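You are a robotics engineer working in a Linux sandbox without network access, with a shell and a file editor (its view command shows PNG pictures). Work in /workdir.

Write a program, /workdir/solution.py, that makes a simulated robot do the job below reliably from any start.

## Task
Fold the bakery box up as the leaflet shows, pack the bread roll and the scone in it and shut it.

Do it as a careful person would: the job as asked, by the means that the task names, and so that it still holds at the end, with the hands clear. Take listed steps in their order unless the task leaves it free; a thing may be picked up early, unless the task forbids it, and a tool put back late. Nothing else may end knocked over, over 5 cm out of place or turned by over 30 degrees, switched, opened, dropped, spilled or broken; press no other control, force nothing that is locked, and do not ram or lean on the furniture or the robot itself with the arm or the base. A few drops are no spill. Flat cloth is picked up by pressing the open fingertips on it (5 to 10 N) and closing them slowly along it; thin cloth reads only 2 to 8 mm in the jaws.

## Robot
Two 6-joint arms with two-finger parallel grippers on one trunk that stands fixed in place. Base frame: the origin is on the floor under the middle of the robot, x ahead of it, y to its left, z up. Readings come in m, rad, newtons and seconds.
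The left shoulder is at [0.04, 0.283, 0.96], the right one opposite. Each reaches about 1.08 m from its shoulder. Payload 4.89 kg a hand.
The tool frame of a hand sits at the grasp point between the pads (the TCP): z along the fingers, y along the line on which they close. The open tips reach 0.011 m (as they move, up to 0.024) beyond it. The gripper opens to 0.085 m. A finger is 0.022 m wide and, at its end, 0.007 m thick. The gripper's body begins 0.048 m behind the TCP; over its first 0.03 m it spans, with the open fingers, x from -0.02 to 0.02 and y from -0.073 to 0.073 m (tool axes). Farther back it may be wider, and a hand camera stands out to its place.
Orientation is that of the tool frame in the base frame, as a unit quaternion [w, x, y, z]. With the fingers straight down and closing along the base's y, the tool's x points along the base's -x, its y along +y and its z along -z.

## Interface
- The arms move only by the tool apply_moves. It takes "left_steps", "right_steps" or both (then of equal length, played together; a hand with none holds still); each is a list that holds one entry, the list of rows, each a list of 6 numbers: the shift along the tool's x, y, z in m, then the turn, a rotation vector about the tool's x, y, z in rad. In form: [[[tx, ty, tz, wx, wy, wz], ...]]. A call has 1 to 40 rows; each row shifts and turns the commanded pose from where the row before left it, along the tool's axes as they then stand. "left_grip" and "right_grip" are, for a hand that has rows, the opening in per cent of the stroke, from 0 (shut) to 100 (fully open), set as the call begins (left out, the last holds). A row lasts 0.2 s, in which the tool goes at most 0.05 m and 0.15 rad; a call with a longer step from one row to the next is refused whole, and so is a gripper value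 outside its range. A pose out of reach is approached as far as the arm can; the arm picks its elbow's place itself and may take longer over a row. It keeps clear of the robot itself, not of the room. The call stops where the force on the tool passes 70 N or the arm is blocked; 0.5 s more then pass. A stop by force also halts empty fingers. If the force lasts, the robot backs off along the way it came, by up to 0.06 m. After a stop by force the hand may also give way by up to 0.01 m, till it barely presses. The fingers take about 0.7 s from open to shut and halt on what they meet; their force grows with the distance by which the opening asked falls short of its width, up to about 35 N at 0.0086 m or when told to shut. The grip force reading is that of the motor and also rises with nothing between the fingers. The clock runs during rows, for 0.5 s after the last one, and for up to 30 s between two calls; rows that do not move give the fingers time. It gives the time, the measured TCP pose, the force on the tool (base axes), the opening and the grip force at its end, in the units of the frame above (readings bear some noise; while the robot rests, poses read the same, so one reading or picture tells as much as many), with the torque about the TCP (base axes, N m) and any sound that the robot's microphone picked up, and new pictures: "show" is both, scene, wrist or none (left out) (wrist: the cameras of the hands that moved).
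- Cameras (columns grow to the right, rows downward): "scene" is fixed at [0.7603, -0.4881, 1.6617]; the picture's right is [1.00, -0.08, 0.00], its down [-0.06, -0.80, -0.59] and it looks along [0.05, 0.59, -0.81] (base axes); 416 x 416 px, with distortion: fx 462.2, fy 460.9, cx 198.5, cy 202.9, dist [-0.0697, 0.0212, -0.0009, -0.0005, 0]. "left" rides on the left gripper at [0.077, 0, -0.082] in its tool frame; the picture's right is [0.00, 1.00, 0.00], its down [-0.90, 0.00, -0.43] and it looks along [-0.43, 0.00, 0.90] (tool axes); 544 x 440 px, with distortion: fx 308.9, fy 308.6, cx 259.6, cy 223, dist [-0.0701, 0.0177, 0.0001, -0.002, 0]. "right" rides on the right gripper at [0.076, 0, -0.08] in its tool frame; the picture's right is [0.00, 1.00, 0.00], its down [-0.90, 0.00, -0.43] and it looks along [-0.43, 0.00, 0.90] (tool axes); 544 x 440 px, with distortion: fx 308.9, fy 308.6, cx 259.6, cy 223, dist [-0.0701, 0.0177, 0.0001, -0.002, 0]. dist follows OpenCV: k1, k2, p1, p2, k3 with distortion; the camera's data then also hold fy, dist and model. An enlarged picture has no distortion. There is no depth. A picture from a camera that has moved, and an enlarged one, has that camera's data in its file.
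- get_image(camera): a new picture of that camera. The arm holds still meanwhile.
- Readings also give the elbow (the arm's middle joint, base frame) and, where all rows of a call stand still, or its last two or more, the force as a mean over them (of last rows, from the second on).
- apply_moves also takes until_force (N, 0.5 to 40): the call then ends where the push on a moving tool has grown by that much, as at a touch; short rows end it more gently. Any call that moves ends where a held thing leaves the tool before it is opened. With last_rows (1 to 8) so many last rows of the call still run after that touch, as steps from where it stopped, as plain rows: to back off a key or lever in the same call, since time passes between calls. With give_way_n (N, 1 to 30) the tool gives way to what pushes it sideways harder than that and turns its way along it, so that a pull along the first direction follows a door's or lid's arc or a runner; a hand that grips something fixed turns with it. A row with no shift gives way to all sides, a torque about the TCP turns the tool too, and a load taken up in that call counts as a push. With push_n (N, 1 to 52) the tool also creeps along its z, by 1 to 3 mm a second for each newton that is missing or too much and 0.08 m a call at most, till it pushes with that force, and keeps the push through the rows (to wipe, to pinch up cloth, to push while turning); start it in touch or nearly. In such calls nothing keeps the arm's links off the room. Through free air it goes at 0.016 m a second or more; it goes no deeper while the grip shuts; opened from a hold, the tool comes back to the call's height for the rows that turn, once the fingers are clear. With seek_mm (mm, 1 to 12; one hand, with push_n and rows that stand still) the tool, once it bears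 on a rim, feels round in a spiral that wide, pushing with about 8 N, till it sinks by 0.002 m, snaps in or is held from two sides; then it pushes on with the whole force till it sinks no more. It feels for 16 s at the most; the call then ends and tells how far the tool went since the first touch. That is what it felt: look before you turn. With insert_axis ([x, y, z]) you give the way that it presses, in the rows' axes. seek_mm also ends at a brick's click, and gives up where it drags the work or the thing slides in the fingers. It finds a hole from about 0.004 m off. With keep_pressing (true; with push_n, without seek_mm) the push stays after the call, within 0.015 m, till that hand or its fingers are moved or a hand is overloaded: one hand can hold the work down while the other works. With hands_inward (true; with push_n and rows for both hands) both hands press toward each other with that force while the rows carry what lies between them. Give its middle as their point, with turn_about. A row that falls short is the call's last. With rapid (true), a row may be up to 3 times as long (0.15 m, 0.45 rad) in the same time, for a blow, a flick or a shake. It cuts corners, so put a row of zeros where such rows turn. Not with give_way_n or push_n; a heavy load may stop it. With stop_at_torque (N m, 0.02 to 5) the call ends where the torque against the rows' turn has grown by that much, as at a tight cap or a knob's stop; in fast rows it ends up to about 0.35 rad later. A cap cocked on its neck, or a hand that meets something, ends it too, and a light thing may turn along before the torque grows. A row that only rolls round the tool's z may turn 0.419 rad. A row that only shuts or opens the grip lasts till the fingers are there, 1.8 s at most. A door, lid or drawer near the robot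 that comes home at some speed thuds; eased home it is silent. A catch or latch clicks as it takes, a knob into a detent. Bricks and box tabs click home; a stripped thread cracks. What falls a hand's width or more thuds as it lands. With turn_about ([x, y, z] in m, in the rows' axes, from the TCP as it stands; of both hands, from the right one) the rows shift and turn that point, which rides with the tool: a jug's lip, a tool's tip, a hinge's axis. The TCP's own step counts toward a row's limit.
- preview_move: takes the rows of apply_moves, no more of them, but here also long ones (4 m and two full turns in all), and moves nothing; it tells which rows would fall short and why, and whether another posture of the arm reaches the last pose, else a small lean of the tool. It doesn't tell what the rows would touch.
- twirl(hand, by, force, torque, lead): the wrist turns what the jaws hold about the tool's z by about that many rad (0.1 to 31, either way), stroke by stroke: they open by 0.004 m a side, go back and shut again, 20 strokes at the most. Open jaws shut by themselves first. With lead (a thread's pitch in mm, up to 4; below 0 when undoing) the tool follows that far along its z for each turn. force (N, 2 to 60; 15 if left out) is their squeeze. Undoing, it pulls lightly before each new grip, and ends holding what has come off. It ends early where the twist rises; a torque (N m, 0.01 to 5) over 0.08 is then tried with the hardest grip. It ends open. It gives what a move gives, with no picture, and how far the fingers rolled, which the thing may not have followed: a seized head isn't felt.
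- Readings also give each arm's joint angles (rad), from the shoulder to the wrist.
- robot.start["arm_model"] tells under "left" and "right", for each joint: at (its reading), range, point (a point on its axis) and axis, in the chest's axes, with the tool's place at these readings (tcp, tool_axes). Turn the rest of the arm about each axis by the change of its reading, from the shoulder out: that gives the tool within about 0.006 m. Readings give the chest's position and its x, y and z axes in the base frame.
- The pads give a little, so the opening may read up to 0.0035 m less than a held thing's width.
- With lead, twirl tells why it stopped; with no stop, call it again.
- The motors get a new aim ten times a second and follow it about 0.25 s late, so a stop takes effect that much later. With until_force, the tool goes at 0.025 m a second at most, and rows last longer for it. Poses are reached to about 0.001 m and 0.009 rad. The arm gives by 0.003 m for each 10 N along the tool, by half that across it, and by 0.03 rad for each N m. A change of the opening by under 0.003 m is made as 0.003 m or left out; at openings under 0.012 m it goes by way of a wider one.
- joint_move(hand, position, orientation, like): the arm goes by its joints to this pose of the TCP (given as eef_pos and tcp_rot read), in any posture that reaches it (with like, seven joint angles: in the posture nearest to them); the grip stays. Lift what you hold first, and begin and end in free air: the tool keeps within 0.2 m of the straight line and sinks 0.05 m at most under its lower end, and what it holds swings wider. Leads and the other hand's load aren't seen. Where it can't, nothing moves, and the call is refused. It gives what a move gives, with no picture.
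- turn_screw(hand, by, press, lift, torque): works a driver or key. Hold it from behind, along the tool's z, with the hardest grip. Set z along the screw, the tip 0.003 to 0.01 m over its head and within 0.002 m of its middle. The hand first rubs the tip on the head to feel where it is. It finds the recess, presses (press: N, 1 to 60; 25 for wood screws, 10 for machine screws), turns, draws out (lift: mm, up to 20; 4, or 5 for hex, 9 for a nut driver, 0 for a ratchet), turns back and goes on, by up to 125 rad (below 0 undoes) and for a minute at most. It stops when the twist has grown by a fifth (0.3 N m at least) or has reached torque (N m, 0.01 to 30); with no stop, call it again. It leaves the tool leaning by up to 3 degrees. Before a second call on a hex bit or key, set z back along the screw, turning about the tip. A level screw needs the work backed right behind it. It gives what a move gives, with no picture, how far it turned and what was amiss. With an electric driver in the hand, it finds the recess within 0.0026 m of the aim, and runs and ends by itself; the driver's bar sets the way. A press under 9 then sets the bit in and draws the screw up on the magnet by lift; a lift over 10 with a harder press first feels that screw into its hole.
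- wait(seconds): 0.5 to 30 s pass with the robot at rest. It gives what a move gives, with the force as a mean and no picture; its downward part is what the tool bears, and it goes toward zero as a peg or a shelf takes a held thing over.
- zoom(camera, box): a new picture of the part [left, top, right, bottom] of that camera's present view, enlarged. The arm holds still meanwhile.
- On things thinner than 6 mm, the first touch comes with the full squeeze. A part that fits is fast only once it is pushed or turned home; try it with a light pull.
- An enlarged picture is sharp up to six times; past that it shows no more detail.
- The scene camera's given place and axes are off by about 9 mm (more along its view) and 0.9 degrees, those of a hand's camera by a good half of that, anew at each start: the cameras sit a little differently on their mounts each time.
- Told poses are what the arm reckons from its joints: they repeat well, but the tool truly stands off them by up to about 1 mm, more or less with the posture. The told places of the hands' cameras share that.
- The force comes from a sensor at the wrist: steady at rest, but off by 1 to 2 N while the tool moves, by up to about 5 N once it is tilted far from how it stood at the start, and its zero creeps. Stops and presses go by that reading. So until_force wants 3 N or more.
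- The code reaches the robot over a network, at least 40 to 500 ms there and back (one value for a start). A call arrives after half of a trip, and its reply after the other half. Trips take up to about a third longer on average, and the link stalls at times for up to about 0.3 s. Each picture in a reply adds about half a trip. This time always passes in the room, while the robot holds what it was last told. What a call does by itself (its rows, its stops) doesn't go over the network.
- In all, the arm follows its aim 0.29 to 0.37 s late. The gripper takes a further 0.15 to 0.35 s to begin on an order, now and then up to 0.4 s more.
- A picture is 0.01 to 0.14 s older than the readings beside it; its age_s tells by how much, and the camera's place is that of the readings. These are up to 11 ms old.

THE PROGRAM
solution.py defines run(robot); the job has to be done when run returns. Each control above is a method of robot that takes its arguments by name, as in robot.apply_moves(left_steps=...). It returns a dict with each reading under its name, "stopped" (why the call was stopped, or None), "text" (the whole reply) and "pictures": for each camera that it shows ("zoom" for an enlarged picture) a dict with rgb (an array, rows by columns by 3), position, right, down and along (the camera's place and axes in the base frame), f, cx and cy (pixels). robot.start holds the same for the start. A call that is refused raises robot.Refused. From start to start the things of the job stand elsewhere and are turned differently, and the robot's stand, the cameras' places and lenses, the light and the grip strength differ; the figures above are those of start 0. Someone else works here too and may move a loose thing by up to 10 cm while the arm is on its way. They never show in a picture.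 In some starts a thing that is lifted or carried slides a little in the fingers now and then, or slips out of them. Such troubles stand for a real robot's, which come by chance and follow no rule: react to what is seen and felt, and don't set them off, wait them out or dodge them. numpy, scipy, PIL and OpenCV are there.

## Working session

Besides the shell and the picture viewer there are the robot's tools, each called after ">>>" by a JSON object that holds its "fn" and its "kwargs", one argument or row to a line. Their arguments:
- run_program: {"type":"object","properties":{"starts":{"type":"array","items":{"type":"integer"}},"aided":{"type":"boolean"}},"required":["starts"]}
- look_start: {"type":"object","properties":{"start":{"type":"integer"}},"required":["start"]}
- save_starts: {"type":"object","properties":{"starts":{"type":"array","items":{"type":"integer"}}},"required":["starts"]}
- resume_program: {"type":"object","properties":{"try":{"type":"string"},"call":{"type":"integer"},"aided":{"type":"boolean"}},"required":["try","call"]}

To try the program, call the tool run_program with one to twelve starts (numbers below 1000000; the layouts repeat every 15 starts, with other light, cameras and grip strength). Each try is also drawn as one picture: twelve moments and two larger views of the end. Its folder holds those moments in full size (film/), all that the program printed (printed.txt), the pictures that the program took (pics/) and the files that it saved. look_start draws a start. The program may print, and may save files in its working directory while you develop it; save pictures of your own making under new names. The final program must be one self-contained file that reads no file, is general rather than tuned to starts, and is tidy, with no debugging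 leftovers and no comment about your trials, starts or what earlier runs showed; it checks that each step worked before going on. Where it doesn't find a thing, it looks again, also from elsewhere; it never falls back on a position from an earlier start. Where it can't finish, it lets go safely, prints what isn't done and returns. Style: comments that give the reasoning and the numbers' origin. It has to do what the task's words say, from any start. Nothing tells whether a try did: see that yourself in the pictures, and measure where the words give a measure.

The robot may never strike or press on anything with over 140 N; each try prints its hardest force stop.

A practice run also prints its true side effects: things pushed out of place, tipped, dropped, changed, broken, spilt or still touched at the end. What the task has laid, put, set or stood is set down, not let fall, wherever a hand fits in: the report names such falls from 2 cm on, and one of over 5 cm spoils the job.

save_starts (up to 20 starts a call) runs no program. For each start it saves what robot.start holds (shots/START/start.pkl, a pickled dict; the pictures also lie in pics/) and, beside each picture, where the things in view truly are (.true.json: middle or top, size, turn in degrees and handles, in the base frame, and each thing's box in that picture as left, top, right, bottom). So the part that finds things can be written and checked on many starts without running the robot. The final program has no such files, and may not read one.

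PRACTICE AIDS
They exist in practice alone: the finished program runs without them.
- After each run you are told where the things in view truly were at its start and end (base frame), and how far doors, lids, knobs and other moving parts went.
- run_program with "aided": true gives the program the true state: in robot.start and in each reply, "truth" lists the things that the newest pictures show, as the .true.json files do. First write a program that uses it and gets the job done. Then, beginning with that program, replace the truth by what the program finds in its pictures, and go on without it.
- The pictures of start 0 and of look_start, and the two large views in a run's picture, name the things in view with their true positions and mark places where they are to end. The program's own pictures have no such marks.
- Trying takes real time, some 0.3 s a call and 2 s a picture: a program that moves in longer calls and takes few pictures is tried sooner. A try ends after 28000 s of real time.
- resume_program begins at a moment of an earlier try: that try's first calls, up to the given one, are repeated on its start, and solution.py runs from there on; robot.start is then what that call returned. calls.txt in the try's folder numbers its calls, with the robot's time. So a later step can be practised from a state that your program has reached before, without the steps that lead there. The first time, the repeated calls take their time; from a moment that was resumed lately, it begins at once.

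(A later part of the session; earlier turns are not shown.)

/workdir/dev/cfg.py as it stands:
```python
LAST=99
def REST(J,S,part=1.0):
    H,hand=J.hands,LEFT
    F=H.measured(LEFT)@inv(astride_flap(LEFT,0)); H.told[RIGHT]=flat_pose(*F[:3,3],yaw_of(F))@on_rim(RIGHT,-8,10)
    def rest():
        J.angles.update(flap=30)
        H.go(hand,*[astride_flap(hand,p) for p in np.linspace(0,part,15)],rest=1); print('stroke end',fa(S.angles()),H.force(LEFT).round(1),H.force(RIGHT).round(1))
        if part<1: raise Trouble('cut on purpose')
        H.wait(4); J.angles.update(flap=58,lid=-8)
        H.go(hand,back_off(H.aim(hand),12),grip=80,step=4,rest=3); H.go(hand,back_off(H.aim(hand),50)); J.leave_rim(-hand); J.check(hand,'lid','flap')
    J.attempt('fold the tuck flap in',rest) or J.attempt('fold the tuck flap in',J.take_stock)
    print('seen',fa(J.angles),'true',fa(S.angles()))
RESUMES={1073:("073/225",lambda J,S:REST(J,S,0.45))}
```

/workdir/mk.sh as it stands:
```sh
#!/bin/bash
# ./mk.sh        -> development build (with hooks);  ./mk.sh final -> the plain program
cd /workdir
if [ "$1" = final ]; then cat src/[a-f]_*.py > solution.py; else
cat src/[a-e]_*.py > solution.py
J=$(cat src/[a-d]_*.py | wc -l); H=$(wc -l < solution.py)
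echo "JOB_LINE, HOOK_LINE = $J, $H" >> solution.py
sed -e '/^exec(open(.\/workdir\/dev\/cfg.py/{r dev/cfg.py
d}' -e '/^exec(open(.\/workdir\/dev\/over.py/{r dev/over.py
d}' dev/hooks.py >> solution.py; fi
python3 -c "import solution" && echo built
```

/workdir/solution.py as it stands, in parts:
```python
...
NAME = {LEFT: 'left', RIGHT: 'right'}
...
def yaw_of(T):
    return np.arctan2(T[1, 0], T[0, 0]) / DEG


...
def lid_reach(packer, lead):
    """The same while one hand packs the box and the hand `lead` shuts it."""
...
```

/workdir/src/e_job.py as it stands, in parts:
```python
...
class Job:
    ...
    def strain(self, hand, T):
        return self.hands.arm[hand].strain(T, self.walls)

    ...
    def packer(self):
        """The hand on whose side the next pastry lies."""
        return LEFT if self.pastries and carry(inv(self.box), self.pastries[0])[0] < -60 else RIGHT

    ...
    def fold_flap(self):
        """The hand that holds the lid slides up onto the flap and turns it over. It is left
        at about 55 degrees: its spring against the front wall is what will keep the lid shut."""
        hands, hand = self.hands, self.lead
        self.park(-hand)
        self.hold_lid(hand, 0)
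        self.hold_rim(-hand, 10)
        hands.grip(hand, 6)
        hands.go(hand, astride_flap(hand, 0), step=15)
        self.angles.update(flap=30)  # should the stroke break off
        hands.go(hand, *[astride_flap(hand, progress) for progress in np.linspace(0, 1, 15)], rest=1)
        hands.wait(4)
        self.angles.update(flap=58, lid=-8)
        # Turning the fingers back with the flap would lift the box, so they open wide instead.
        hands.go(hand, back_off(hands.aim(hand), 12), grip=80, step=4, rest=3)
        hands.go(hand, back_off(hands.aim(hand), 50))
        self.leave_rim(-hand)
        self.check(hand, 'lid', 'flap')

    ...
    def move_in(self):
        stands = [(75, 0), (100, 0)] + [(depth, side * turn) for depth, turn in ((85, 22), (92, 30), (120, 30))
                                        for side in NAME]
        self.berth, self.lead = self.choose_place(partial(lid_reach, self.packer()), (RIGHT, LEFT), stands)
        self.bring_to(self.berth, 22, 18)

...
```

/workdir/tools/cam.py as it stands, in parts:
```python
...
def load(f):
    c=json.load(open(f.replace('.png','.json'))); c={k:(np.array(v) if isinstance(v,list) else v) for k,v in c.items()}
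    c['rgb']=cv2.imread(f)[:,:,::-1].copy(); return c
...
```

```bash
cd /workdir; sed -i 's/self.angles.update(flap=58, lid=-8)/self.angles.update(flap=58, lid=-13)/' src/e_job.py; ./mk.sh final; awk 'length>120' solution.py; cat > /tmp/w10.py <<'E'
import sys,glob,pickle,numpy as np,importlib,copy
sys.path.insert(0,'/workdir'); import solution as new, final_073 as old
st0=pickle.load(open('/workdir/shots/14/start.pkl','rb'))
class R: start=st0
seen={}
for f in sorted(glob.glob('/workdir/runs/0[56]*/states.pkl')):
    n=int(f.split('start')[1].split('/')[0]); ST=pickle.load(open(f,'rb'))
    c=[s['state'] for s in ST if s['state'].get('step')==7 and s['state'].get('berth') is None]
    if c: seen[n%15]=c[-1]
for n,s in sorted(seen.items()):
    o='%2d'%n
    for m in (old,new):
        J=m.Job(R); st=copy.deepcopy(s); J.hands.frame=st.pop('H')['frame']; [J.hands.arm[h].__dict__.update(d) for h,d in st.pop('arms').items()]; J.__dict__.update(st)
        J.bring_to=lambda *a:None; J.move_in(); B=J.edge@J.berth
        o+=' | %-5s %4.0f %3.0f y%3.0f max strain %.2f'%(m.NAME[J.lead],*J.berth[:2,3],m.yaw_of(J.berth),max(J.strain(h,B@T) for h,T in m.lid_reach(J.packer(),J.lead)))
    print(o,flush=True)
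E
python3 /tmp/w10.py & python3 /tmp/v6.py runs/067_start180 runs/071_start166; wait
```

```text
built
t180/pics/042_left.png bring_to 1 () err 1.4 3.7 lid 0/-0 0
180/pics/081_right.png bring_to 1 () err 0.7 -0.2 lid 0/-0 0
180/pics/094_right.png bring_to 1 () err 0.3 0.0 lid 0/-0 0
180/pics/128_right.png back_wall 1 () err 0.4 -0.4 lid -18/-16 1
 0 | left   -31  85 y-22 max strain 0.00 | left   -31  85 y-22 max strain 0.00
t180/pics/149_left.png front_wall 1 () err 0.2 -0.1 lid -18/-16 2
180/pics/183_right.png fold_ears 1 () err 0.3 -0.0 lid -20/-16 3
 1 | right   -4  75 y  0 max strain 0.00 | right   -4  75 y  0 max strain 0.00
t180/pics/211_left.png fold_ears 1 () err 0.4 0.3 lid -18/-16 4
 2 | right   39  75 y  0 max strain 0.00 | right   39  75 y  0 max strain 0.00
t180/pics/263_left.png fold_side 1 () err -0.0 0.0 lid -18/-16 5
 3 | right  -23  75 y  0 max strain 0.00 | right  -23  75 y  0 max strain 0.00
180/pics/293_right.png fold_side 1 () err 0.7 0.0 lid -16/-16 7
180/pics/304_right.png bring_to 1 () err 0.6 -0.6 lid -16/-16 7
180/pics/349_right.png pack 1 () err 0.8 -0.5 lid -15/-16 7
 4 | left   -84  85 y-22 max strain 0.33 | left   -84  85 y-22 max strain 0.33
180/pics/388_right.png pack 1 () err 0.3 -0.3 lid -16/-16 7
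 5 | right  -21  75 y  0 max strain 0.00 | right  -21  75 y  0 max strain 0.00
180/pics/407_right.png fold_wing 1 () err 1.4 -0.3 lid -2/-3 8
t180/pics/427_left.png fold_wing 1 () err 0.0 1.6 lid -1/-3 9
 6 | right  -58  75 y  0 max strain 0.00 | right  -58  75 y  0 max strain 0.00
t180/pics/448_left.png fold_flap 1 () err -0.4 1.3 lid -7/-8 10
 7 | left    34  75 y  0 max strain 0.00 | left    34  75 y  0 max strain 0.00
 8 | right   38  75 y  0 max strain 0.00 | right   38  75 y  0 max strain 0.00
t180/pics/473_left.png shut 1 (340, 70, (55, 45, 35)) err 0.3 -0.3 lid 85/91 10
166/pics/495_right.png reopen 1 () err -1.0 4.8 lid -2/-5 10
 9 | right  -21  75 y  0 max strain 0.14 | right  -21  75 y  0 max strain 0.14
10 | right    2  75 y  0 max strain 0.00 | right    2  75 y  0 max strain 0.00
11 | right  -11  75 y  0 max strain 0.00 | right  -11  75 y  0 max strain 0.00
12 | right  -52  75 y  0 max strain 0.06 | right  -52  75 y  0 max strain 0.06
13 | right  -22  75 y  0 max strain 0.00 | right  -22  75 y  0 max strain 0.00
14 | right  -16  75 y  0 max strain 0.00 | right  -16  75 y  0 max strain 0.00
166/pics/521_right.png take_stock 2 (340, 70, (55, 45, 35)) err -4.1 -1.2 lid 18/17 10
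t166/pics/528_left.png take_stock 2 (340, 70, (55, 45, 35)) err -4.9 1.3 lid 19/17 10
166/pics/545_right.png reopen 1 () err -1.5 0.5 lid -4/-5 10
166/pics/570_right.png take_stock 2 (340, 70, (55, 45, 35)) err 0.5 -2.6 lid 25/23 10
t166/pics/577_left.png take_stock 2 (340, 70, (55, 45, 35)) err -4.8 0.6 lid 26/23 10
166/pics/595_right.png reopen 1 () err -0.8 -0.1 lid -4/-5 10
166/pics/620_right.png take_stock 2 (340, 70, (55, 45, 35)) err -1.9 -1.9 lid 69/67 10
t166/pics/627_left.png take_stock 2 (340, 70, (55, 45, 35)) err -4.2 1.0 lid 69/67 10
166/pics/640_right.png shut 1 (340, 70, (55, 45, 35)) err -1.1 -2.3 lid 90/91 10
t166/pics/647_left.png shut 1 (340, 70, (55, 45, 35)) err -5.2 0.5 lid 92/91 10
```

```bash
cd /workdir; ./mk.sh final; cp solution.py final_077.py; tail -12 solution.py
```

```text
built
            left = to_do()
        return [what for what, _ in left]


def run(robot):
    job = Job(robot)
    left = job.work()
    if left:
        job.retreat()
        print('Not done: ' + '; '.join(left) + '.')
    else:
        print('The box is folded, packed and shut.')
```

>>> {"fn": "run_program", "kwargs": {
  "starts": [239,240,241,243,244,247,249,250,251,252,253,255],
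  "aided": false
}}

```text
start 239: the program ran to its end; ended at 1113 s after 424 calls; force stops 0; side effects: none; picture: runs/077_start239/film.png
truly, at the start (base frame, m): bakery box middle [0.537, 0.013, 0.741], turned -83.0 degrees; bread roll middle [0.679, -0.282, 0.768], turned -90.0 degrees; bakery box inside top [0.541, 0.014, 0.742], turned -83.0 degrees; scone middle [0.679, -0.378, 0.768], turned -90.0 degrees; bakery box left back ear middle [0.601, 0.122, 0.741], turned to 0.0 degrees (shut 90.0, open 0.0); bakery box left lid wing middle [0.681, 0.124, 0.741], turned to 0.0 degrees (shut 90.0, open 0.0); bakery box left outer wall middle [0.524, 0.12, 0.741], turned to -0.0 degrees (shut 90.0, open 0.0); bakery box left wall top middle [0.521, 0.149, 0.741], turned to -0.0 degrees (shut 90.0, open 0.0); bakery box left inner wall middle [0.517, 0.178, 0.741], turned to -0.0 degrees (shut 90.0, open 0.0); bakery box back wall middle [0.615, 0.022, 0.741], turned to -0.0 degrees (shut 90.0, open 0.0); bakery box lid middle [0.691, 0.032, 0.741], turned to -0.0 degrees (shut 90.0, open 0.0); bakery box left front ear middle [0.45, 0.104, 0.741], turned to -0.0 degrees (shut 90.0, open 0.0); bakery box tuck flap middle [0.764, 0.041, 0.741], turned to -0.0 degrees (shut 90.0, open 0.0); bakery box front wall middle [0.46, 0.004, 0.741], turned to 0.0 degrees (shut 90.0, open 0.0); bakery box right lid wing middle [0.704, -0.06, 0.741], turned to 0.0 degrees (shut 90.0, open 0.0); bakery box right back ear middle [0.625, -0.078, 0.741], turned to 0.0 degrees (shut 90.0, open 0.0)
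truly, at the end (base frame, m): bakery box middle [0.465, -0.01, 0.741], turned -90.0 degrees; bread roll middle [0.487, 0.02, 0.76], turned -74.0 degrees; bakery box inside top [0.469, -0.01, 0.742], turned -90.0 degrees; scone middle [0.487, -0.035, 0.76], turned -70.0 degrees; bakery box right wall top middle [0.465, -0.089, 0.795], turned to 88.3 degrees (shut 90.0, open 0.0); bakery box left wall top middle [0.464, 0.069, 0.795], turned to 87.1 degrees (shut 90.0, open 0.0); bakery box right outer wall middle [0.465, -0.091, 0.768], turned to 89.5 degrees (shut 90.0, open 0.0); bakery box left outer wall middle [0.464, 0.071, 0.768], turned to 89.5 degrees (shut 90.0, open 0.0); bakery box right front ear middle [0.436, -0.089, 0.767], turned to 89.4 degrees (shut 90.0, open 0.0); bakery box left front ear middle [0.435, 0.068, 0.767], turned to 89.4 degrees (shut 90.0, open 0.0); cooling board middle [0.679, -0.33, 0.745], turned -180.0 degrees; bakery box right inner wall middle [0.465, -0.086, 0.769], turned to 90.9 degrees (shut 90.0, open 0.0); bakery box right lid wing middle [0.465, -0.082, 0.774], turned to 93.3 degrees (shut 90.0, open 0.0); bakery box left inner wall middle [0.464, 0.066, 0.769], turned to 92.1 degrees (shut 90.0, open 0.0); bakery box left lid wing middle [0.463, 0.06, 0.774], turned to 95.2 degrees (shut 90.0, open 0.0); bakery box lid middle [0.465, -0.01, 0.794], turned to 90.3 degrees (shut 90.0, open 0.0)
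truly, parts that move: bakery box left back ear turns from 90 (shut) to 0 (open) degrees: 0 at the start, -14.3 to 147.3 on the way, 89.5 at the end; bakery box left lid wing turns from 90 (shut) to 0 (open) degrees: 0 at the start, 0 to 161.6 on the way, 95.2 at the end; bakery box left outer wall turns from 90 (shut) to 0 (open) degrees: -0 at the start, -0 to 90.4 on the way, 89.5 at the end; bakery box left wall top turns from 90 (shut) to 0 (open) degrees: -0 at the start, -0 to 96.2 on the way, 87.1 at the end; bakery box left inner wall turns from 90 (shut) to 0 (open) degrees: -0 at the start, -0.2 to 105.2 on the way, 92.1 at the end; bakery box back wall turns from 90 (shut) to 0 (open) degrees: -0 at the start, -0.5 to 144.8 on the way, 91.2 at the end; bakery box lid turns from 90 (shut) to 0 (open) degrees: -0 at the start, -34.6 to 90.3 on the way, 90.3 at the end; bakery box left front ear turns from 90 (shut) to 0 (open) degrees: -0 at the start, -18.4 to 152 on the way, 89.4 at the end
The box is folded, packed and shut.

start 240: the program ran to its end; ended at 1108 s after 427 calls; force stops 0; side effects: none; picture: runs/077_start240/film.png
truly, at the start (base frame, m): bakery box middle [0.77, 0.078, 0.741], turned -53.0 degrees; bread roll middle [1.024, -0.138, 0.768], turned 108.0 degrees; bakery box inside top [0.773, 0.08, 0.742], turned -53.0 degrees; scone middle [0.994, -0.047, 0.768], turned 108.0 degrees; bakery box left inner wall middle [0.67, 0.21, 0.741], turned to -0.0 degrees (shut 90.0, open 0.0); bakery box left wall top middle [0.687, 0.187, 0.741], turned to -0.0 degrees (shut 90.0, open 0.0); bakery box left outer wall middle [0.705, 0.164, 0.741], turned to -0.0 degrees (shut 90.0, open 0.0); bakery box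 left back ear middle [0.77, 0.204, 0.741], turned to 0.0 degrees (shut 90.0, open 0.0); bakery box left front ear middle [0.648, 0.112, 0.741], turned to -0.0 degrees (shut 90.0, open 0.0); bakery box left lid wing middle [0.839, 0.246, 0.741], turned to 0.0 degrees (shut 90.0, open 0.0); bakery box back wall middle [0.832, 0.125, 0.741], turned to -0.0 degrees (shut 90.0, open 0.0); bakery box lid middle [0.893, 0.171, 0.741], turned to -0.0 degrees (shut 90.0, open 0.0); bakery box front wall middle [0.708, 0.031, 0.741], turned to 0.0 degrees (shut 90.0, open 0.0); bakery box leaflet middle [0.99, 0.43, 0.873], turned -53.0 degrees; bakery box tuck flap middle [0.952, 0.216, 0.741], turned to -0.0 degrees (shut 90.0, open 0.0); bakery box right front ear middle [0.77, -0.048, 0.741], turned to -0.0 degrees (shut 90.0, open 0.0)
truly, at the end (base frame, m): bakery box left wall top middle [0.612, 0.179, 0.795], turned to 88.0 degrees (shut 90.0, open 0.0); bakery box left outer wall middle [0.611, 0.181, 0.768], turned to 89.5 degrees (shut 90.0, open 0.0); bakery box right front ear middle [0.657, 0.025, 0.767], turned to 89.4 degrees (shut 90.0, open 0.0); bakery box right wall top middle [0.683, 0.039, 0.795], turned to 90.4 degrees (shut 90.0, open 0.0); bakery box left lid wing middle [0.614, 0.172, 0.774], turned to 94.1 degrees (shut 90.0, open 0.0); bakery box right outer wall middle [0.684, 0.037, 0.768], turned to 89.5 degrees (shut 90.0, open 0.0); bakery box right lid wing middle [0.679, 0.045, 0.774], turned to 94.1 degrees (shut 90.0, open 0.0); bakery box right inner wall middle [0.682, 0.041, 0.769], turned to 88.8 degrees (shut 90.0, open 0.0); bakery box front wall middle [0.602, 0.086, 0.768], turned to 89.0 degrees (shut 90.0, open 0.0); bakery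 box tuck flap middle [0.603, 0.086, 0.769], turned to 89.9 degrees (shut 90.0, open 0.0); bakery box lid middle [0.647, 0.109, 0.794], turned to 89.7 degrees (shut 90.0, open 0.0); bakery box back wall middle [0.692, 0.132, 0.768], turned to 91.4 degrees (shut 90.0, open 0.0)
truly, parts that move: bakery box left inner wall turns from 90 (shut) to 0 (open) degrees: -0 at the start, -0.2 to 94.6 on the way, 91.2 at the end; bakery box left wall top turns from 90 (shut) to 0 (open) degrees: -0 at the start, -0.1 to 102 on the way, 88 at the end; bakery box left outer wall turns from 90 (shut) to 0 (open) degrees: -0 at the start, -0 to 90.4 on the way, 89.5 at the end; bakery box left back ear turns from 90 (shut) to 0 (open) degrees: 0 at the start, -22.3 to 146.8 on the way, 89.5 at the end; bakery box left front ear turns from 90 (shut) to 0 (open) degrees: -0 at the start, -16.5 to 156.4 on the way, 89.4 at the end; bakery box left lid wing turns from 90 (shut) to 0 (open) degrees: 0 at the start, 0 to 160.2 on the way, 94.1 at the end; bakery box back wall turns from 90 (shut) to 0 (open) degrees: -0 at the start, -0.5 to 147.1 on the way, 91.4 at the end; bakery box lid turns from 90 (shut) to 0 (open) degrees: -0 at the start, -36 to 89.7 on the way, 89.7 at the end
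The box is folded, packed and shut.

start 241: the program ran to its end; ended at 1046 s after 415 calls; force stops 0; side effects: none; picture: runs/077_start241/film.png
truly, at the start (base frame, m): bakery box middle [0.695, 0.02, 0.741], turned -72.0 degrees; bread roll middle [0.788, -0.329, 0.768], turned 14.0 degrees; bakery box inside top [0.698, 0.021, 0.742], turned -72.0 degrees; scone middle [0.881, -0.305, 0.768], turned 14.0 degrees; bakery box left inner wall middle [0.642, 0.177, 0.741], turned to -0.0 degrees (shut 90.0, open 0.0); bakery box left wall top middle [0.651, 0.15, 0.741], turned to -0.0 degrees (shut 90.0, open 0.0); bakery box left outer wall middle [0.661, 0.122, 0.741], turned to -0.0 degrees (shut 90.0, open 0.0); bakery box left front ear middle [0.591, 0.091, 0.741], turned to -0.0 degrees (shut 90.0, open 0.0); bakery box right front ear middle [0.654, -0.1, 0.741], turned to -0.0 degrees (shut 90.0, open 0.0); bakery box left back ear middle [0.735, 0.139, 0.741], turned to 0.0 degrees (shut 90.0, open 0.0); bakery box right inner wall middle [0.747, -0.138, 0.741], turned to -0.0 degrees (shut 90.0, open 0.0); bakery box front wall middle [0.621, -0.005, 0.741], turned to 0.0 degrees (shut 90.0, open 0.0); bakery box right wall top middle [0.738, -0.111, 0.741], turned to -0.0 degrees (shut 90.0, open 0.0); bakery box left lid wing middle [0.814, 0.157, 0.741], turned to 0.0 degrees (shut 90.0, open 0.0); bakery box right outer wall middle [0.729, -0.083, 0.741], turned to -0.0 degrees (shut 90.0, open 0.0); bakery box back wall middle [0.769, 0.044, 0.741], turned to -0.0 degrees (shut 90.0, open 0.0)
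truly, at the end (base frame, m): bakery box middle [0.623, -0.001, 0.741], turned -90.0 degrees; bread roll middle [0.641, 0.032, 0.76], turned 10.0 degrees; bakery box inside top [0.627, -0.001, 0.742], turned -90.0 degrees; scone middle [0.636, -0.025, 0.76], turned 26.0 degrees; bakery box left wall top middle [0.623, 0.078, 0.795], turned to 88.5 degrees (shut 90.0, open 0.0); bakery box right wall top middle [0.624, -0.08, 0.795], turned to 88.8 degrees (shut 90.0, open 0.0); bakery box left front ear middle [0.594, 0.077, 0.767], turned to 89.4 degrees (shut 90.0, open 0.0); bakery box left outer wall middle [0.623, 0.08, 0.768], turned to 89.5 degrees (shut 90.0, open 0.0); bakery box right front ear middle [0.595, -0.08, 0.767], turned to 89.4 degrees (shut 90.0, open 0.0); bakery box left inner wall middle [0.623, 0.075, 0.769], turned to 90.8 degrees (shut 90.0, open 0.0); bakery box left lid wing middle [0.622, 0.071, 0.773], turned to 92.8 degrees (shut 90.0, open 0.0); bakery box right outer wall middle [0.624, -0.082, 0.768], turned to 89.5 degrees (shut 90.0, open 0.0); bakery box right inner wall middle [0.624, -0.077, 0.769], turned to 90.4 degrees (shut 90.0, open 0.0); bakery box right lid wing middle [0.623, -0.072, 0.773], turned to 93.3 degrees (shut 90.0, open 0.0); cooling board middle [0.834, -0.317, 0.745], turned -76.0 degrees; bakery box lid middle [0.623, -0.001, 0.793], turned to 91.1 degrees (shut 90.0, open 0.0)
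truly, parts that move: bakery box left inner wall turns from 90 (shut) to 0 (open) degrees: -0 at the start, -0.3 to 93.3 on the way, 90.8 at the end; bakery box left wall top turns from 90 (shut) to 0 (open) degrees: -0 at the start, -0.1 to 102.1 on the way, 88.5 at the end; bakery box left outer wall turns from 90 (shut) to 0 (open) degrees: -0 at the start, -0 to 90.4 on the way, 89.5 at the end; bakery box left front ear turns from 90 (shut) to 0 (open) degrees: -0 at the start, -18.4 to 152.4 on the way, 89.4 at the end; bakery box right front ear turns from 90 (shut) to 0 (open) degrees: -0 at the start, -18.4 to 151.5 on the way, 89.4 at the end; bakery box left back ear turns from 90 (shut) to 0 (open) degrees: 0 at the start, -17.3 to 151 on the way, 89.5 at the end; bakery box right inner wall turns from 90 (shut) to 0 (open) degrees: -0 at the start, -0 to 105.6 on the way, 90.4 at the end; bakery box front wall turns from 90 (shut) to 0 (open) degrees: 0 at the start, -0.7 to 145.7 on the way, 89.2 at the end
The box is folded, packed and shut.

start 243: the program ran to its end; ended at 1055 s after 407 calls; force stops 0; side effects: none; picture: runs/077_start243/film.png
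truly, at the start (base frame, m): bakery box middle [0.724, -0.034, 0.741], turned -98.0 degrees; bread roll middle [0.803, -0.273, 0.768], turned -51.0 degrees; bakery box inside top [0.728, -0.035, 0.742], turned -98.0 degrees; scone middle [0.863, -0.347, 0.768], turned -51.0 degrees; bakery box left front ear middle [0.662, 0.076, 0.741], turned to -0.0 degrees (shut 90.0, open 0.0); bakery box front wall middle [0.647, -0.023, 0.741], turned to 0.0 degrees (shut 90.0, open 0.0); bakery box left wall top middle [0.743, 0.102, 0.741], turned to -0.0 degrees (shut 90.0, open 0.0); bakery box left inner wall middle [0.747, 0.13, 0.741], turned to -0.0 degrees (shut 90.0, open 0.0); bakery box left outer wall middle [0.739, 0.073, 0.741], turned to -0.0 degrees (shut 90.0, open 0.0); bakery box right inner wall middle [0.702, -0.198, 0.741], turned to -0.0 degrees (shut 90.0, open 0.0); bakery box right wall top middle [0.705, -0.17, 0.741], turned to -0.0 degrees (shut 90.0, open 0.0); bakery box right front ear middle [0.635, -0.123, 0.741], turned to -0.0 degrees (shut 90.0, open 0.0); bakery box right outer wall middle [0.709, -0.141, 0.741], turned to -0.0 degrees (shut 90.0, open 0.0); cooling board middle [0.833, -0.31, 0.745], turned -141.0 degrees; bakery box left back ear middle [0.814, 0.055, 0.741], turned to 0.0 degrees (shut 90.0, open 0.0)
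truly, at the end (base frame, m): bakery box middle [0.626, -0.005, 0.741], turned -92.0 degrees; bread roll middle [0.647, 0.023, 0.76], turned -61.0 degrees; bakery box inside top [0.63, -0.005, 0.742], turned -92.0 degrees; scone middle [0.646, -0.032, 0.76], turned -32.0 degrees; bakery box left wall top middle [0.629, 0.074, 0.795], turned to 88.6 degrees (shut 90.0, open 0.0); bakery box right wall top middle [0.624, -0.084, 0.795], turned to 89.6 degrees (shut 90.0, open 0.0); bakery box left front ear middle [0.599, 0.074, 0.767], turned to 89.4 degrees (shut 90.0, open 0.0); bakery box left outer wall middle [0.629, 0.076, 0.768], turned to 89.5 degrees (shut 90.0, open 0.0); bakery box right front ear middle [0.594, -0.083, 0.767], turned to 89.4 degrees (shut 90.0, open 0.0); bakery box left inner wall middle [0.629, 0.071, 0.769], turned to 90.6 degrees (shut 90.0, open 0.0); bakery box left lid wing middle [0.627, 0.066, 0.774], turned to 93.1 degrees (shut 90.0, open 0.0); bakery box right outer wall middle [0.624, -0.086, 0.768], turned to 89.5 degrees (shut 90.0, open 0.0); bakery box right inner wall middle [0.624, -0.081, 0.769], turned to 89.6 degrees (shut 90.0, open 0.0); bakery box right lid wing middle [0.623, -0.076, 0.774], turned to 93.2 degrees (shut 90.0, open 0.0); cooling board middle [0.833, -0.31, 0.745], turned -141.0 degrees; bakery box lid middle [0.626, -0.005, 0.794], turned to 90.3 degrees (shut 90.0, open 0.0)
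truly, parts that move: bakery box left front ear turns from 90 (shut) to 0 (open) degrees: -0 at the start, -17.9 to 154.5 on the way, 89.4 at the end; bakery box front wall turns from 90 (shut) to 0 (open) degrees: 0 at the start, -0.2 to 145.6 on the way, 89 at the end; bakery box left wall top turns from 90 (shut) to 0 (open) degrees: -0 at the start, -0 to 102.4 on the way, 88.6 at the end; bakery box left inner wall turns from 90 (shut) to 0 (open) degrees: -0 at the start, -0 to 95.6 on the way, 90.6 at the end; bakery box left outer wall turns from 90 (shut) to 0 (open) degrees: -0 at the start, -0 to 90.4 on the way, 89.5 at the end; bakery box right inner wall turns from 90 (shut) to 0 (open) degrees: -0 at the start, -0 to 105.2 on the way, 89.6 at the end; bakery box right wall top turns from 90 (shut) to 0 (open) degrees: -0 at the start, -0 to 103.8 on the way, 89.6 at the end; bakery box right front ear turns from 90 (shut) to 0 (open) degrees: -0 at the start, -17.9 to 154.7 on the way, 89.4 at the end
The box is folded, packed and shut.

start 244: the program ran to its end; ended at 1061 s after 426 calls; force stops 0; side effects: none; picture: runs/077_start244/film.png
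truly, at the start (base frame, m): bakery box middle [0.765, 0.135, 0.741], turned -48.0 degrees; bread roll middle [1.013, -0.089, 0.768], turned 114.0 degrees; bakery box inside top [0.768, 0.137, 0.742], turned -48.0 degrees; scone middle [0.974, -0.001, 0.77], turned 114.0 degrees; bakery box left inner wall middle [0.653, 0.257, 0.741], turned to 0.0 degrees (shut 90.0, open 0.0); bakery box left wall top middle [0.672, 0.236, 0.741], turned to 0.0 degrees (shut 90.0, open 0.0); bakery box left front ear middle [0.641, 0.158, 0.741], turned to -0.0 degrees (shut 90.0, open 0.0); bakery box left outer wall middle [0.692, 0.215, 0.741], turned to -0.0 degrees (shut 90.0, open 0.0); bakery box left back ear middle [0.754, 0.26, 0.741], turned to 0.0 degrees (shut 90.0, open 0.0); bakery box right front ear middle [0.776, 0.009, 0.741], turned to -0.0 degrees (shut 90.0, open 0.0); bakery box front wall middle [0.707, 0.082, 0.741], turned to -0.0 degrees (shut 90.0, open 0.0); bakery box left lid wing middle [0.818, 0.308, 0.741], turned to -0.0 degrees (shut 90.0, open 0.0); bakery box back wall middle [0.822, 0.187, 0.741], turned to 0.1 degrees (shut 90.0, open 0.0); bakery box right inner wall middle [0.876, 0.012, 0.741], turned to -0.1 degrees (shut 90.0, open 0.0); bakery box right wall top middle [0.857, 0.033, 0.741], turned to -0.1 degrees (shut 90.0, open 0.0); bakery box right outer wall middle [0.837, 0.055, 0.741], turned to 0.0 degrees (shut 90.0, open 0.0)
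truly, at the end (base frame, m): bakery box left wall top middle [0.568, 0.294, 0.795], turned to 91.3 degrees (shut 90.0, open 0.0); bakery box right wall top middle [0.633, 0.15, 0.795], turned to 88.7 degrees (shut 90.0, open 0.0); bakery box right front ear middle [0.607, 0.138, 0.767], turned to 89.4 degrees (shut 90.0, open 0.0); bakery box left outer wall middle [0.567, 0.296, 0.768], turned to 89.5 degrees (shut 90.0, open 0.0); bakery box left inner wall middle [0.569, 0.291, 0.769], turned to 87.9 degrees (shut 90.0, open 0.0); bakery box left lid wing middle [0.571, 0.286, 0.773], turned to 94.5 degrees (shut 90.0, open 0.0); bakery box right outer wall middle [0.634, 0.148, 0.768], turned to 89.5 degrees (shut 90.0, open 0.0); bakery box right lid wing middle [0.629, 0.157, 0.773], turned to 93.7 degrees (shut 90.0, open 0.0); bakery box right inner wall middle [0.632, 0.153, 0.769], turned to 90.5 degrees (shut 90.0, open 0.0); bakery box front wall middle [0.554, 0.201, 0.768], turned to 89.1 degrees (shut 90.0, open 0.0); bakery box tuck flap middle [0.556, 0.201, 0.768], turned to 88.9 degrees (shut 90.0, open 0.0); bakery box lid middle [0.601, 0.222, 0.793], turned to 90.7 degrees (shut 90.0, open 0.0); bakery box back wall middle [0.647, 0.243, 0.768], turned to 91.3 degrees (shut 90.0, open 0.0)
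truly, parts that move: bakery box left inner wall turns from 90 (shut) to 0 (open) degrees: 0 at the start, -0.3 to 105.7 on the way, 87.9 at the end; bakery box left wall top turns from 90 (shut) to 0 (open) degrees: 0 at the start, -0.3 to 102.6 on the way, 91.3 at the end; bakery box left front ear turns from 90 (shut) to 0 (open) degrees: -0 at the start, -13.8 to 155.2 on the way, 89.4 at the end; bakery box left outer wall turns from 90 (shut) to 0 (open) degrees: -0 at the start, -0 to 90.4 on the way, 89.5 at the end; bakery box left back ear turns from 90 (shut) to 0 (open) degrees: 0 at the start, -23.1 to 147 on the way, 89.5 at the end; bakery box right front ear turns from 90 (shut) to 0 (open) degrees: -0 at the start, -13.8 to 154.2 on the way, 89.4 at the end; bakery box front wall turns from 90 (shut) to 0 (open) degrees: -0 at the start, -0 to 144.5 on the way, 89.1 at the end; bakery box left lid wing turns from 90 (shut) to 0 (open) degrees: -0 at the start, -0 to 160.7 on the way, 94.5 at the end
The box is folded, packed and shut.

start 247: the program ran to its end; ended at 1006 s after 412 calls; force stops 0; side effects: none; picture: runs/077_start247/film.png
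truly, at the start (base frame, m): bakery box middle [0.755, 0.079, 0.741], turned -86.0 degrees; bread roll middle [0.792, -0.356, 0.768], turned 179.0 degrees; bakery box inside top [0.759, 0.079, 0.742], turned -86.0 degrees; scone middle [0.696, -0.355, 0.768], turned 179.0 degrees; cooling board middle [0.744, -0.356, 0.745], turned 89.0 degrees; bakery box left front ear middle [0.671, 0.173, 0.741], turned to -0.0 degrees (shut 90.0, open 0.0); bakery box front wall middle [0.677, 0.073, 0.741], turned to 0.0 degrees (shut 90.0, open 0.0); bakery box right inner wall middle [0.767, -0.086, 0.741], turned to -0.0 degrees (shut 90.0, open 0.0); bakery box left outer wall middle [0.746, 0.187, 0.741], turned to -0.0 degrees (shut 90.0, open 0.0); bakery box right front ear middle [0.686, -0.027, 0.741], turned to -0.0 degrees (shut 90.0, open 0.0); bakery box left wall top middle [0.744, 0.216, 0.741], turned to -0.0 degrees (shut 90.0, open 0.0); bakery box right wall top middle [0.765, -0.058, 0.741], turned to -0.0 degrees (shut 90.0, open 0.0); bakery box left inner wall middle [0.742, 0.244, 0.741], turned to -0.0 degrees (shut 90.0, open 0.0); bakery box right outer wall middle [0.763, -0.029, 0.741], turned to -0.0 degrees (shut 90.0, open 0.0); bakery box left back ear middle [0.823, 0.185, 0.741], turned to 0.0 degrees (shut 90.0, open 0.0)
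truly, at the end (base frame, m): cooling board middle [0.744, -0.356, 0.745], turned 89.0 degrees; bakery box right wall top middle [0.682, -0.058, 0.795], turned to 90.0 degrees (shut 90.0, open 0.0); bakery box left wall top middle [0.675, 0.099, 0.795], turned to 89.5 degrees (shut 90.0, open 0.0); bakery box right outer wall middle [0.682, -0.06, 0.768], turned to 89.5 degrees (shut 90.0, open 0.0); bakery box left outer wall middle [0.675, 0.102, 0.768], turned to 89.5 degrees (shut 90.0, open 0.0); bakery box right lid wing middle [0.68, -0.051, 0.774], turned to 91.1 degrees (shut 90.0, open 0.0); bakery box right inner wall middle [0.681, -0.055, 0.769], turned to 89.2 degrees (shut 90.0, open 0.0); bakery box left lid wing middle [0.674, 0.091, 0.774], turned to 97.2 degrees (shut 90.0, open 0.0); bakery box tuck flap middle [0.629, 0.019, 0.769], turned to 89.9 degrees (shut 90.0, open 0.0); bakery box front wall middle [0.627, 0.019, 0.768], turned to 89.2 degrees (shut 90.0, open 0.0); bakery box lid middle [0.678, 0.021, 0.794], turned to 89.6 degrees (shut 90.0, open 0.0); bakery box back wall middle [0.729, 0.023, 0.768], turned to 91.3 degrees (shut 90.0, open 0.0)
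truly, parts that move: bakery box left front ear turns from 90 (shut) to 0 (open) degrees: -0 at the start, -12.1 to 150.7 on the way, 89.4 at the end; bakery box front wall turns from 90 (shut) to 0 (open) degrees: 0 at the start, -0.1 to 143.7 on the way, 89.2 at the end; bakery box right inner wall turns from 90 (shut) to 0 (open) degrees: -0 at the start, -0 to 105.7 on the way, 89.2 at the end; bakery box left outer wall turns from 90 (shut) to 0 (open) degrees: -0 at the start, -0 to 90.3 on the way, 89.5 at the end; bakery box right front ear turns from 90 (shut) to 0 (open) degrees: -0 at the start, -12.1 to 153.6 on the way, 89.4 at the end; bakery box left wall top turns from 90 (shut) to 0 (open) degrees: -0 at the start, -0 to 97.8 on the way, 89.5 at the end; bakery box right wall top turns from 90 (shut) to 0 (open) degrees: -0 at the start, -0 to 103.7 on the way, 90 at the end; bakery box left inner wall turns from 90 (shut) to 0 (open) degrees: -0 at the start, -0 to 106 on the way, 89.7 at the end
The box is folded, packed and shut.

start 249: the program ran to its end; ended at 1224 s after 468 calls; force stops 0; side effects: none; picture: runs/077_start249/film.png
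truly, at the start (base frame, m): bakery box middle [0.795, -0.09, 0.741], turned -74.0 degrees; bread roll middle [0.902, -0.337, 0.768], turned -68.0 degrees; bakery box inside top [0.799, -0.089, 0.742], turned -74.0 degrees; scone middle [0.937, -0.426, 0.768], turned -68.0 degrees; bakery box left front ear middle [0.694, -0.015, 0.741], turned to -0.0 degrees (shut 90.0, open 0.0); bakery box left inner wall middle [0.749, 0.069, 0.741], turned to -0.0 degrees (shut 90.0, open 0.0); bakery box left wall top middle [0.757, 0.042, 0.741], turned to -0.0 degrees (shut 90.0, open 0.0); bakery box left outer wall middle [0.765, 0.014, 0.741], turned to -0.0 degrees (shut 90.0, open 0.0); bakery box front wall middle [0.721, -0.112, 0.741], turned to 0.0 degrees (shut 90.0, open 0.0); bakery box left back ear middle [0.84, 0.028, 0.741], turned to 0.0 degrees (shut 90.0, open 0.0); bakery box back wall middle [0.87, -0.068, 0.741], turned to -0.0 degrees (shut 90.0, open 0.0); bakery box right front ear middle [0.75, -0.208, 0.741], turned to -0.0 degrees (shut 90.0, open 0.0); bakery box left lid wing middle [0.919, 0.043, 0.741], turned to 0.0 degrees (shut 90.0, open 0.0); bakery box right outer wall middle [0.826, -0.194, 0.741], turned to -0.0 degrees (shut 90.0, open 0.0); bakery box right inner wall middle [0.842, -0.249, 0.741], turned to -0.0 degrees (shut 90.0, open 0.0); cooling board middle [0.919, -0.382, 0.745], turned -158.0 degrees
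truly, at the end (base frame, m): bakery box middle [0.729, -0.056, 0.741], turned -93.0 degrees; bread roll middle [0.735, -0.033, 0.76], turned -53.0 degrees; bakery box inside top [0.733, -0.056, 0.742], turned -93.0 degrees; scone middle [0.728, -0.087, 0.76], turned -49.0 degrees; bakery box right wall top middle [0.725, -0.135, 0.795], turned to 90.6 degrees (shut 90.0, open 0.0); bakery box left wall top middle [0.732, 0.022, 0.795], turned to 90.3 degrees (shut 90.0, open 0.0); bakery box right front ear middle [0.696, -0.133, 0.767], turned to 89.4 degrees (shut 90.0, open 0.0); bakery box right outer wall middle [0.725, -0.137, 0.768], turned to 89.5 degrees (shut 90.0, open 0.0); bakery box right lid wing middle [0.724, -0.128, 0.774], turned to 91.8 degrees (shut 90.0, open 0.0); bakery box left outer wall middle [0.732, 0.025, 0.768], turned to 89.5 degrees (shut 90.0, open 0.0); bakery box right inner wall middle [0.725, -0.132, 0.769], turned to 88.7 degrees (shut 90.0, open 0.0); bakery box left lid wing middle [0.731, 0.015, 0.774], turned to 93.3 degrees (shut 90.0, open 0.0); bakery box front wall middle [0.677, -0.054, 0.768], turned to 89.1 degrees (shut 90.0, open 0.0); bakery box tuck flap middle [0.679, -0.054, 0.769], turned to 89.7 degrees (shut 90.0, open 0.0); bakery box lid middle [0.728, -0.056, 0.794], turned to 89.9 degrees (shut 90.0, open 0.0)
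truly, parts that move: bakery box left front ear turns from 90 (shut) to 0 (open) degrees: -0 at the start, -14.7 to 155.5 on the way, 89.4 at the end; bakery box left inner wall turns from 90 (shut) to 0 (open) degrees: -0 at the start, -0 to 105.3 on the way, 89 at the end; bakery box left wall top turns from 90 (shut) to 0 (open) degrees: -0 at the start, -0 to 98.7 on the way, 90.3 at the end; bakery box left outer wall turns from 90 (shut) to 0 (open) degrees: -0 at the start, -0 to 90.5 on the way, 89.5 at the end; bakery box front wall turns from 90 (shut) to 0 (open) degrees: 0 at the start, -0.2 to 145 on the way, 89.1 at the end; bakery box left back ear turns from 90 (shut) to 0 (open) degrees: 0 at the start, -17 to 146.3 on the way, 89.5 at the end; bakery box back wall turns from 90 (shut) to 0 (open) degrees: -0 at the start, -0.5 to 145.3 on the way, 91.3 at the end; bakery box right front ear turns from 90 (shut) to 0 (open) degrees: -0 at the start, -14.7 to 155 on the way, 89.4 at the end
Trouble at "shut the lid": the flap has landed on the front wall
The box is folded, packed and shut.

start 250: the program ran to its end; ended at 1278 s after 511 calls; force stops 0; side effects: none; picture: runs/077_start250/film.png
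truly, at the start (base frame, m): bakery box middle [0.539, 0.015, 0.741], turned -83.0 degrees; bread roll middle [0.648, -0.312, 0.768], turned 1.0 degrees; bakery box inside top [0.543, 0.016, 0.742], turned -83.0 degrees; scone middle [0.744, -0.31, 0.768], turned 1.0 degrees; bakery box left lid wing middle [0.684, 0.125, 0.741], turned to 0.0 degrees (shut 90.0, open 0.0); bakery box left back ear middle [0.604, 0.124, 0.741], turned to 0.0 degrees (shut 90.0, open 0.0); bakery box back wall middle [0.617, 0.024, 0.741], turned to -0.0 degrees (shut 90.0, open 0.0); bakery box lid middle [0.693, 0.033, 0.741], turned to -0.0 degrees (shut 90.0, open 0.0); bakery box left outer wall middle [0.527, 0.123, 0.741], turned to -0.0 degrees (shut 90.0, open 0.0); bakery box tuck flap middle [0.766, 0.042, 0.741], turned to -0.0 degrees (shut 90.0, open 0.0); bakery box left wall top middle [0.524, 0.152, 0.741], turned to -0.0 degrees (shut 90.0, open 0.0); bakery box left inner wall middle [0.52, 0.18, 0.741], turned to -0.0 degrees (shut 90.0, open 0.0); bakery box right lid wing middle [0.705, -0.058, 0.741], turned to 0.0 degrees (shut 90.0, open 0.0); bakery box right back ear middle [0.627, -0.076, 0.741], turned to 0.0 degrees (shut 90.0, open 0.0); bakery box left front ear middle [0.452, 0.107, 0.741], turned to -0.0 degrees (shut 90.0, open 0.0); bakery box front wall middle [0.462, 0.007, 0.741], turned to 0.0 degrees (shut 90.0, open 0.0)
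truly, at the end (base frame, m): bakery box middle [0.474, 0.013, 0.741], turned -89.0 degrees; bread roll middle [0.493, 0.043, 0.76], turned -4.0 degrees; bakery box inside top [0.478, 0.013, 0.742], turned -89.0 degrees; scone middle [0.495, -0.013, 0.76], turned 16.0 degrees; bakery box right wall top middle [0.475, -0.066, 0.795], turned to 88.0 degrees (shut 90.0, open 0.0); bakery box left wall top middle [0.472, 0.091, 0.795], turned to 91.2 degrees (shut 90.0, open 0.0); bakery box right outer wall middle [0.475, -0.068, 0.768], turned to 89.5 degrees (shut 90.0, open 0.0); bakery box left outer wall middle [0.472, 0.094, 0.768], turned to 89.5 degrees (shut 90.0, open 0.0); bakery box left front ear middle [0.443, 0.091, 0.767], turned to 89.4 degrees (shut 90.0, open 0.0); bakery box right inner wall middle [0.475, -0.063, 0.769], turned to 91.2 degrees (shut 90.0, open 0.0); bakery box right lid wing middle [0.474, -0.059, 0.773], turned to 93.4 degrees (shut 90.0, open 0.0); bakery box left inner wall middle [0.472, 0.089, 0.769], turned to 88.0 degrees (shut 90.0, open 0.0); bakery box left lid wing middle [0.472, 0.083, 0.773], turned to 95.7 degrees (shut 90.0, open 0.0); cooling board middle [0.696, -0.311, 0.745], turned -89.0 degrees; bakery box lid middle [0.474, 0.013, 0.793], turned to 90.9 degrees (shut 90.0, open 0.0); bakery box front wall middle [0.422, 0.012, 0.768], turned to 89.1 degrees (shut 90.0, open 0.0)
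truly, parts that move: bakery box left lid wing turns from 90 (shut) to 0 (open) degrees: 0 at the start, 0 to 162.5 on the way, 95.7 at the end; bakery box left back ear turns from 90 (shut) to 0 (open) degrees: 0 at the start, -21.9 to 150.4 on the way, 89.5 at the end; bakery box back wall turns from 90 (shut) to 0 (open) degrees: -0 at the start, -0.5 to 146.9 on the way, 91.4 at the end; bakery box lid turns from 90 (shut) to 0 (open) degrees: -0 at the start, -36.8 to 90.9 on the way, 90.9 at the end; bakery box left outer wall turns from 90 (shut) to 0 (open) degrees: -0 at the start, -0 to 90.4 on the way, 89.5 at the end; bakery box tuck flap turns from 90 (shut) to 0 (open) degrees: -0 at the start, -0 to 109.2 on the way, 88.7 at the end; bakery box left wall top turns from 90 (shut) to 0 (open) degrees: -0 at the start, -0 to 102.8 on the way, 91.2 at the end; bakery box left inner wall turns from 90 (shut) to 0 (open) degrees: -0 at the start, -0.2 to 105.6 on the way, 88 at the end
The box is folded, packed and shut.

start 251: the program ran to its end; ended at 1129 s after 460 calls; force stops 0; side effects: none; picture: runs/077_start251/film.png
truly, at the start (base frame, m): bakery box middle [0.594, -0.034, 0.741], turned -137.0 degrees; bread roll middle [0.596, -0.325, 0.768], turned -38.0 degrees; bakery box inside top [0.597, -0.036, 0.742], turned -137.0 degrees; scone middle [0.672, -0.384, 0.768], turned -38.0 degrees; bakery box front wall middle [0.541, 0.024, 0.741], turned to 0.0 degrees (shut 90.0, open 0.0); bakery box left front ear middle [0.616, 0.091, 0.741], turned to -0.0 degrees (shut 90.0, open 0.0); bakery box left outer wall middle [0.673, 0.04, 0.741], turned to -0.0 degrees (shut 90.0, open 0.0); bakery box left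 wall top middle [0.695, 0.059, 0.741], turned to -0.0 degrees (shut 90.0, open 0.0); bakery box right front ear middle [0.468, -0.045, 0.741], turned to -0.0 degrees (shut 90.0, open 0.0); bakery box left inner wall middle [0.716, 0.079, 0.741], turned to -0.0 degrees (shut 90.0, open 0.0); bakery box right outer wall middle [0.514, -0.107, 0.741], turned to -0.0 degrees (shut 90.0, open 0.0); bakery box left back ear middle [0.72, -0.022, 0.741], turned to 0.0 degrees (shut 90.0, open 0.0); bakery box back wall middle [0.647, -0.091, 0.741], turned to -0.0 degrees (shut 90.0, open 0.0); bakery box right wall top middle [0.493, -0.127, 0.741], turned to -0.0 degrees (shut 90.0, open 0.0); cooling board middle [0.634, -0.355, 0.745], turned -128.0 degrees; bakery box right inner wall middle [0.472, -0.146, 0.741], turned to -0.0 degrees (shut 90.0, open 0.0)
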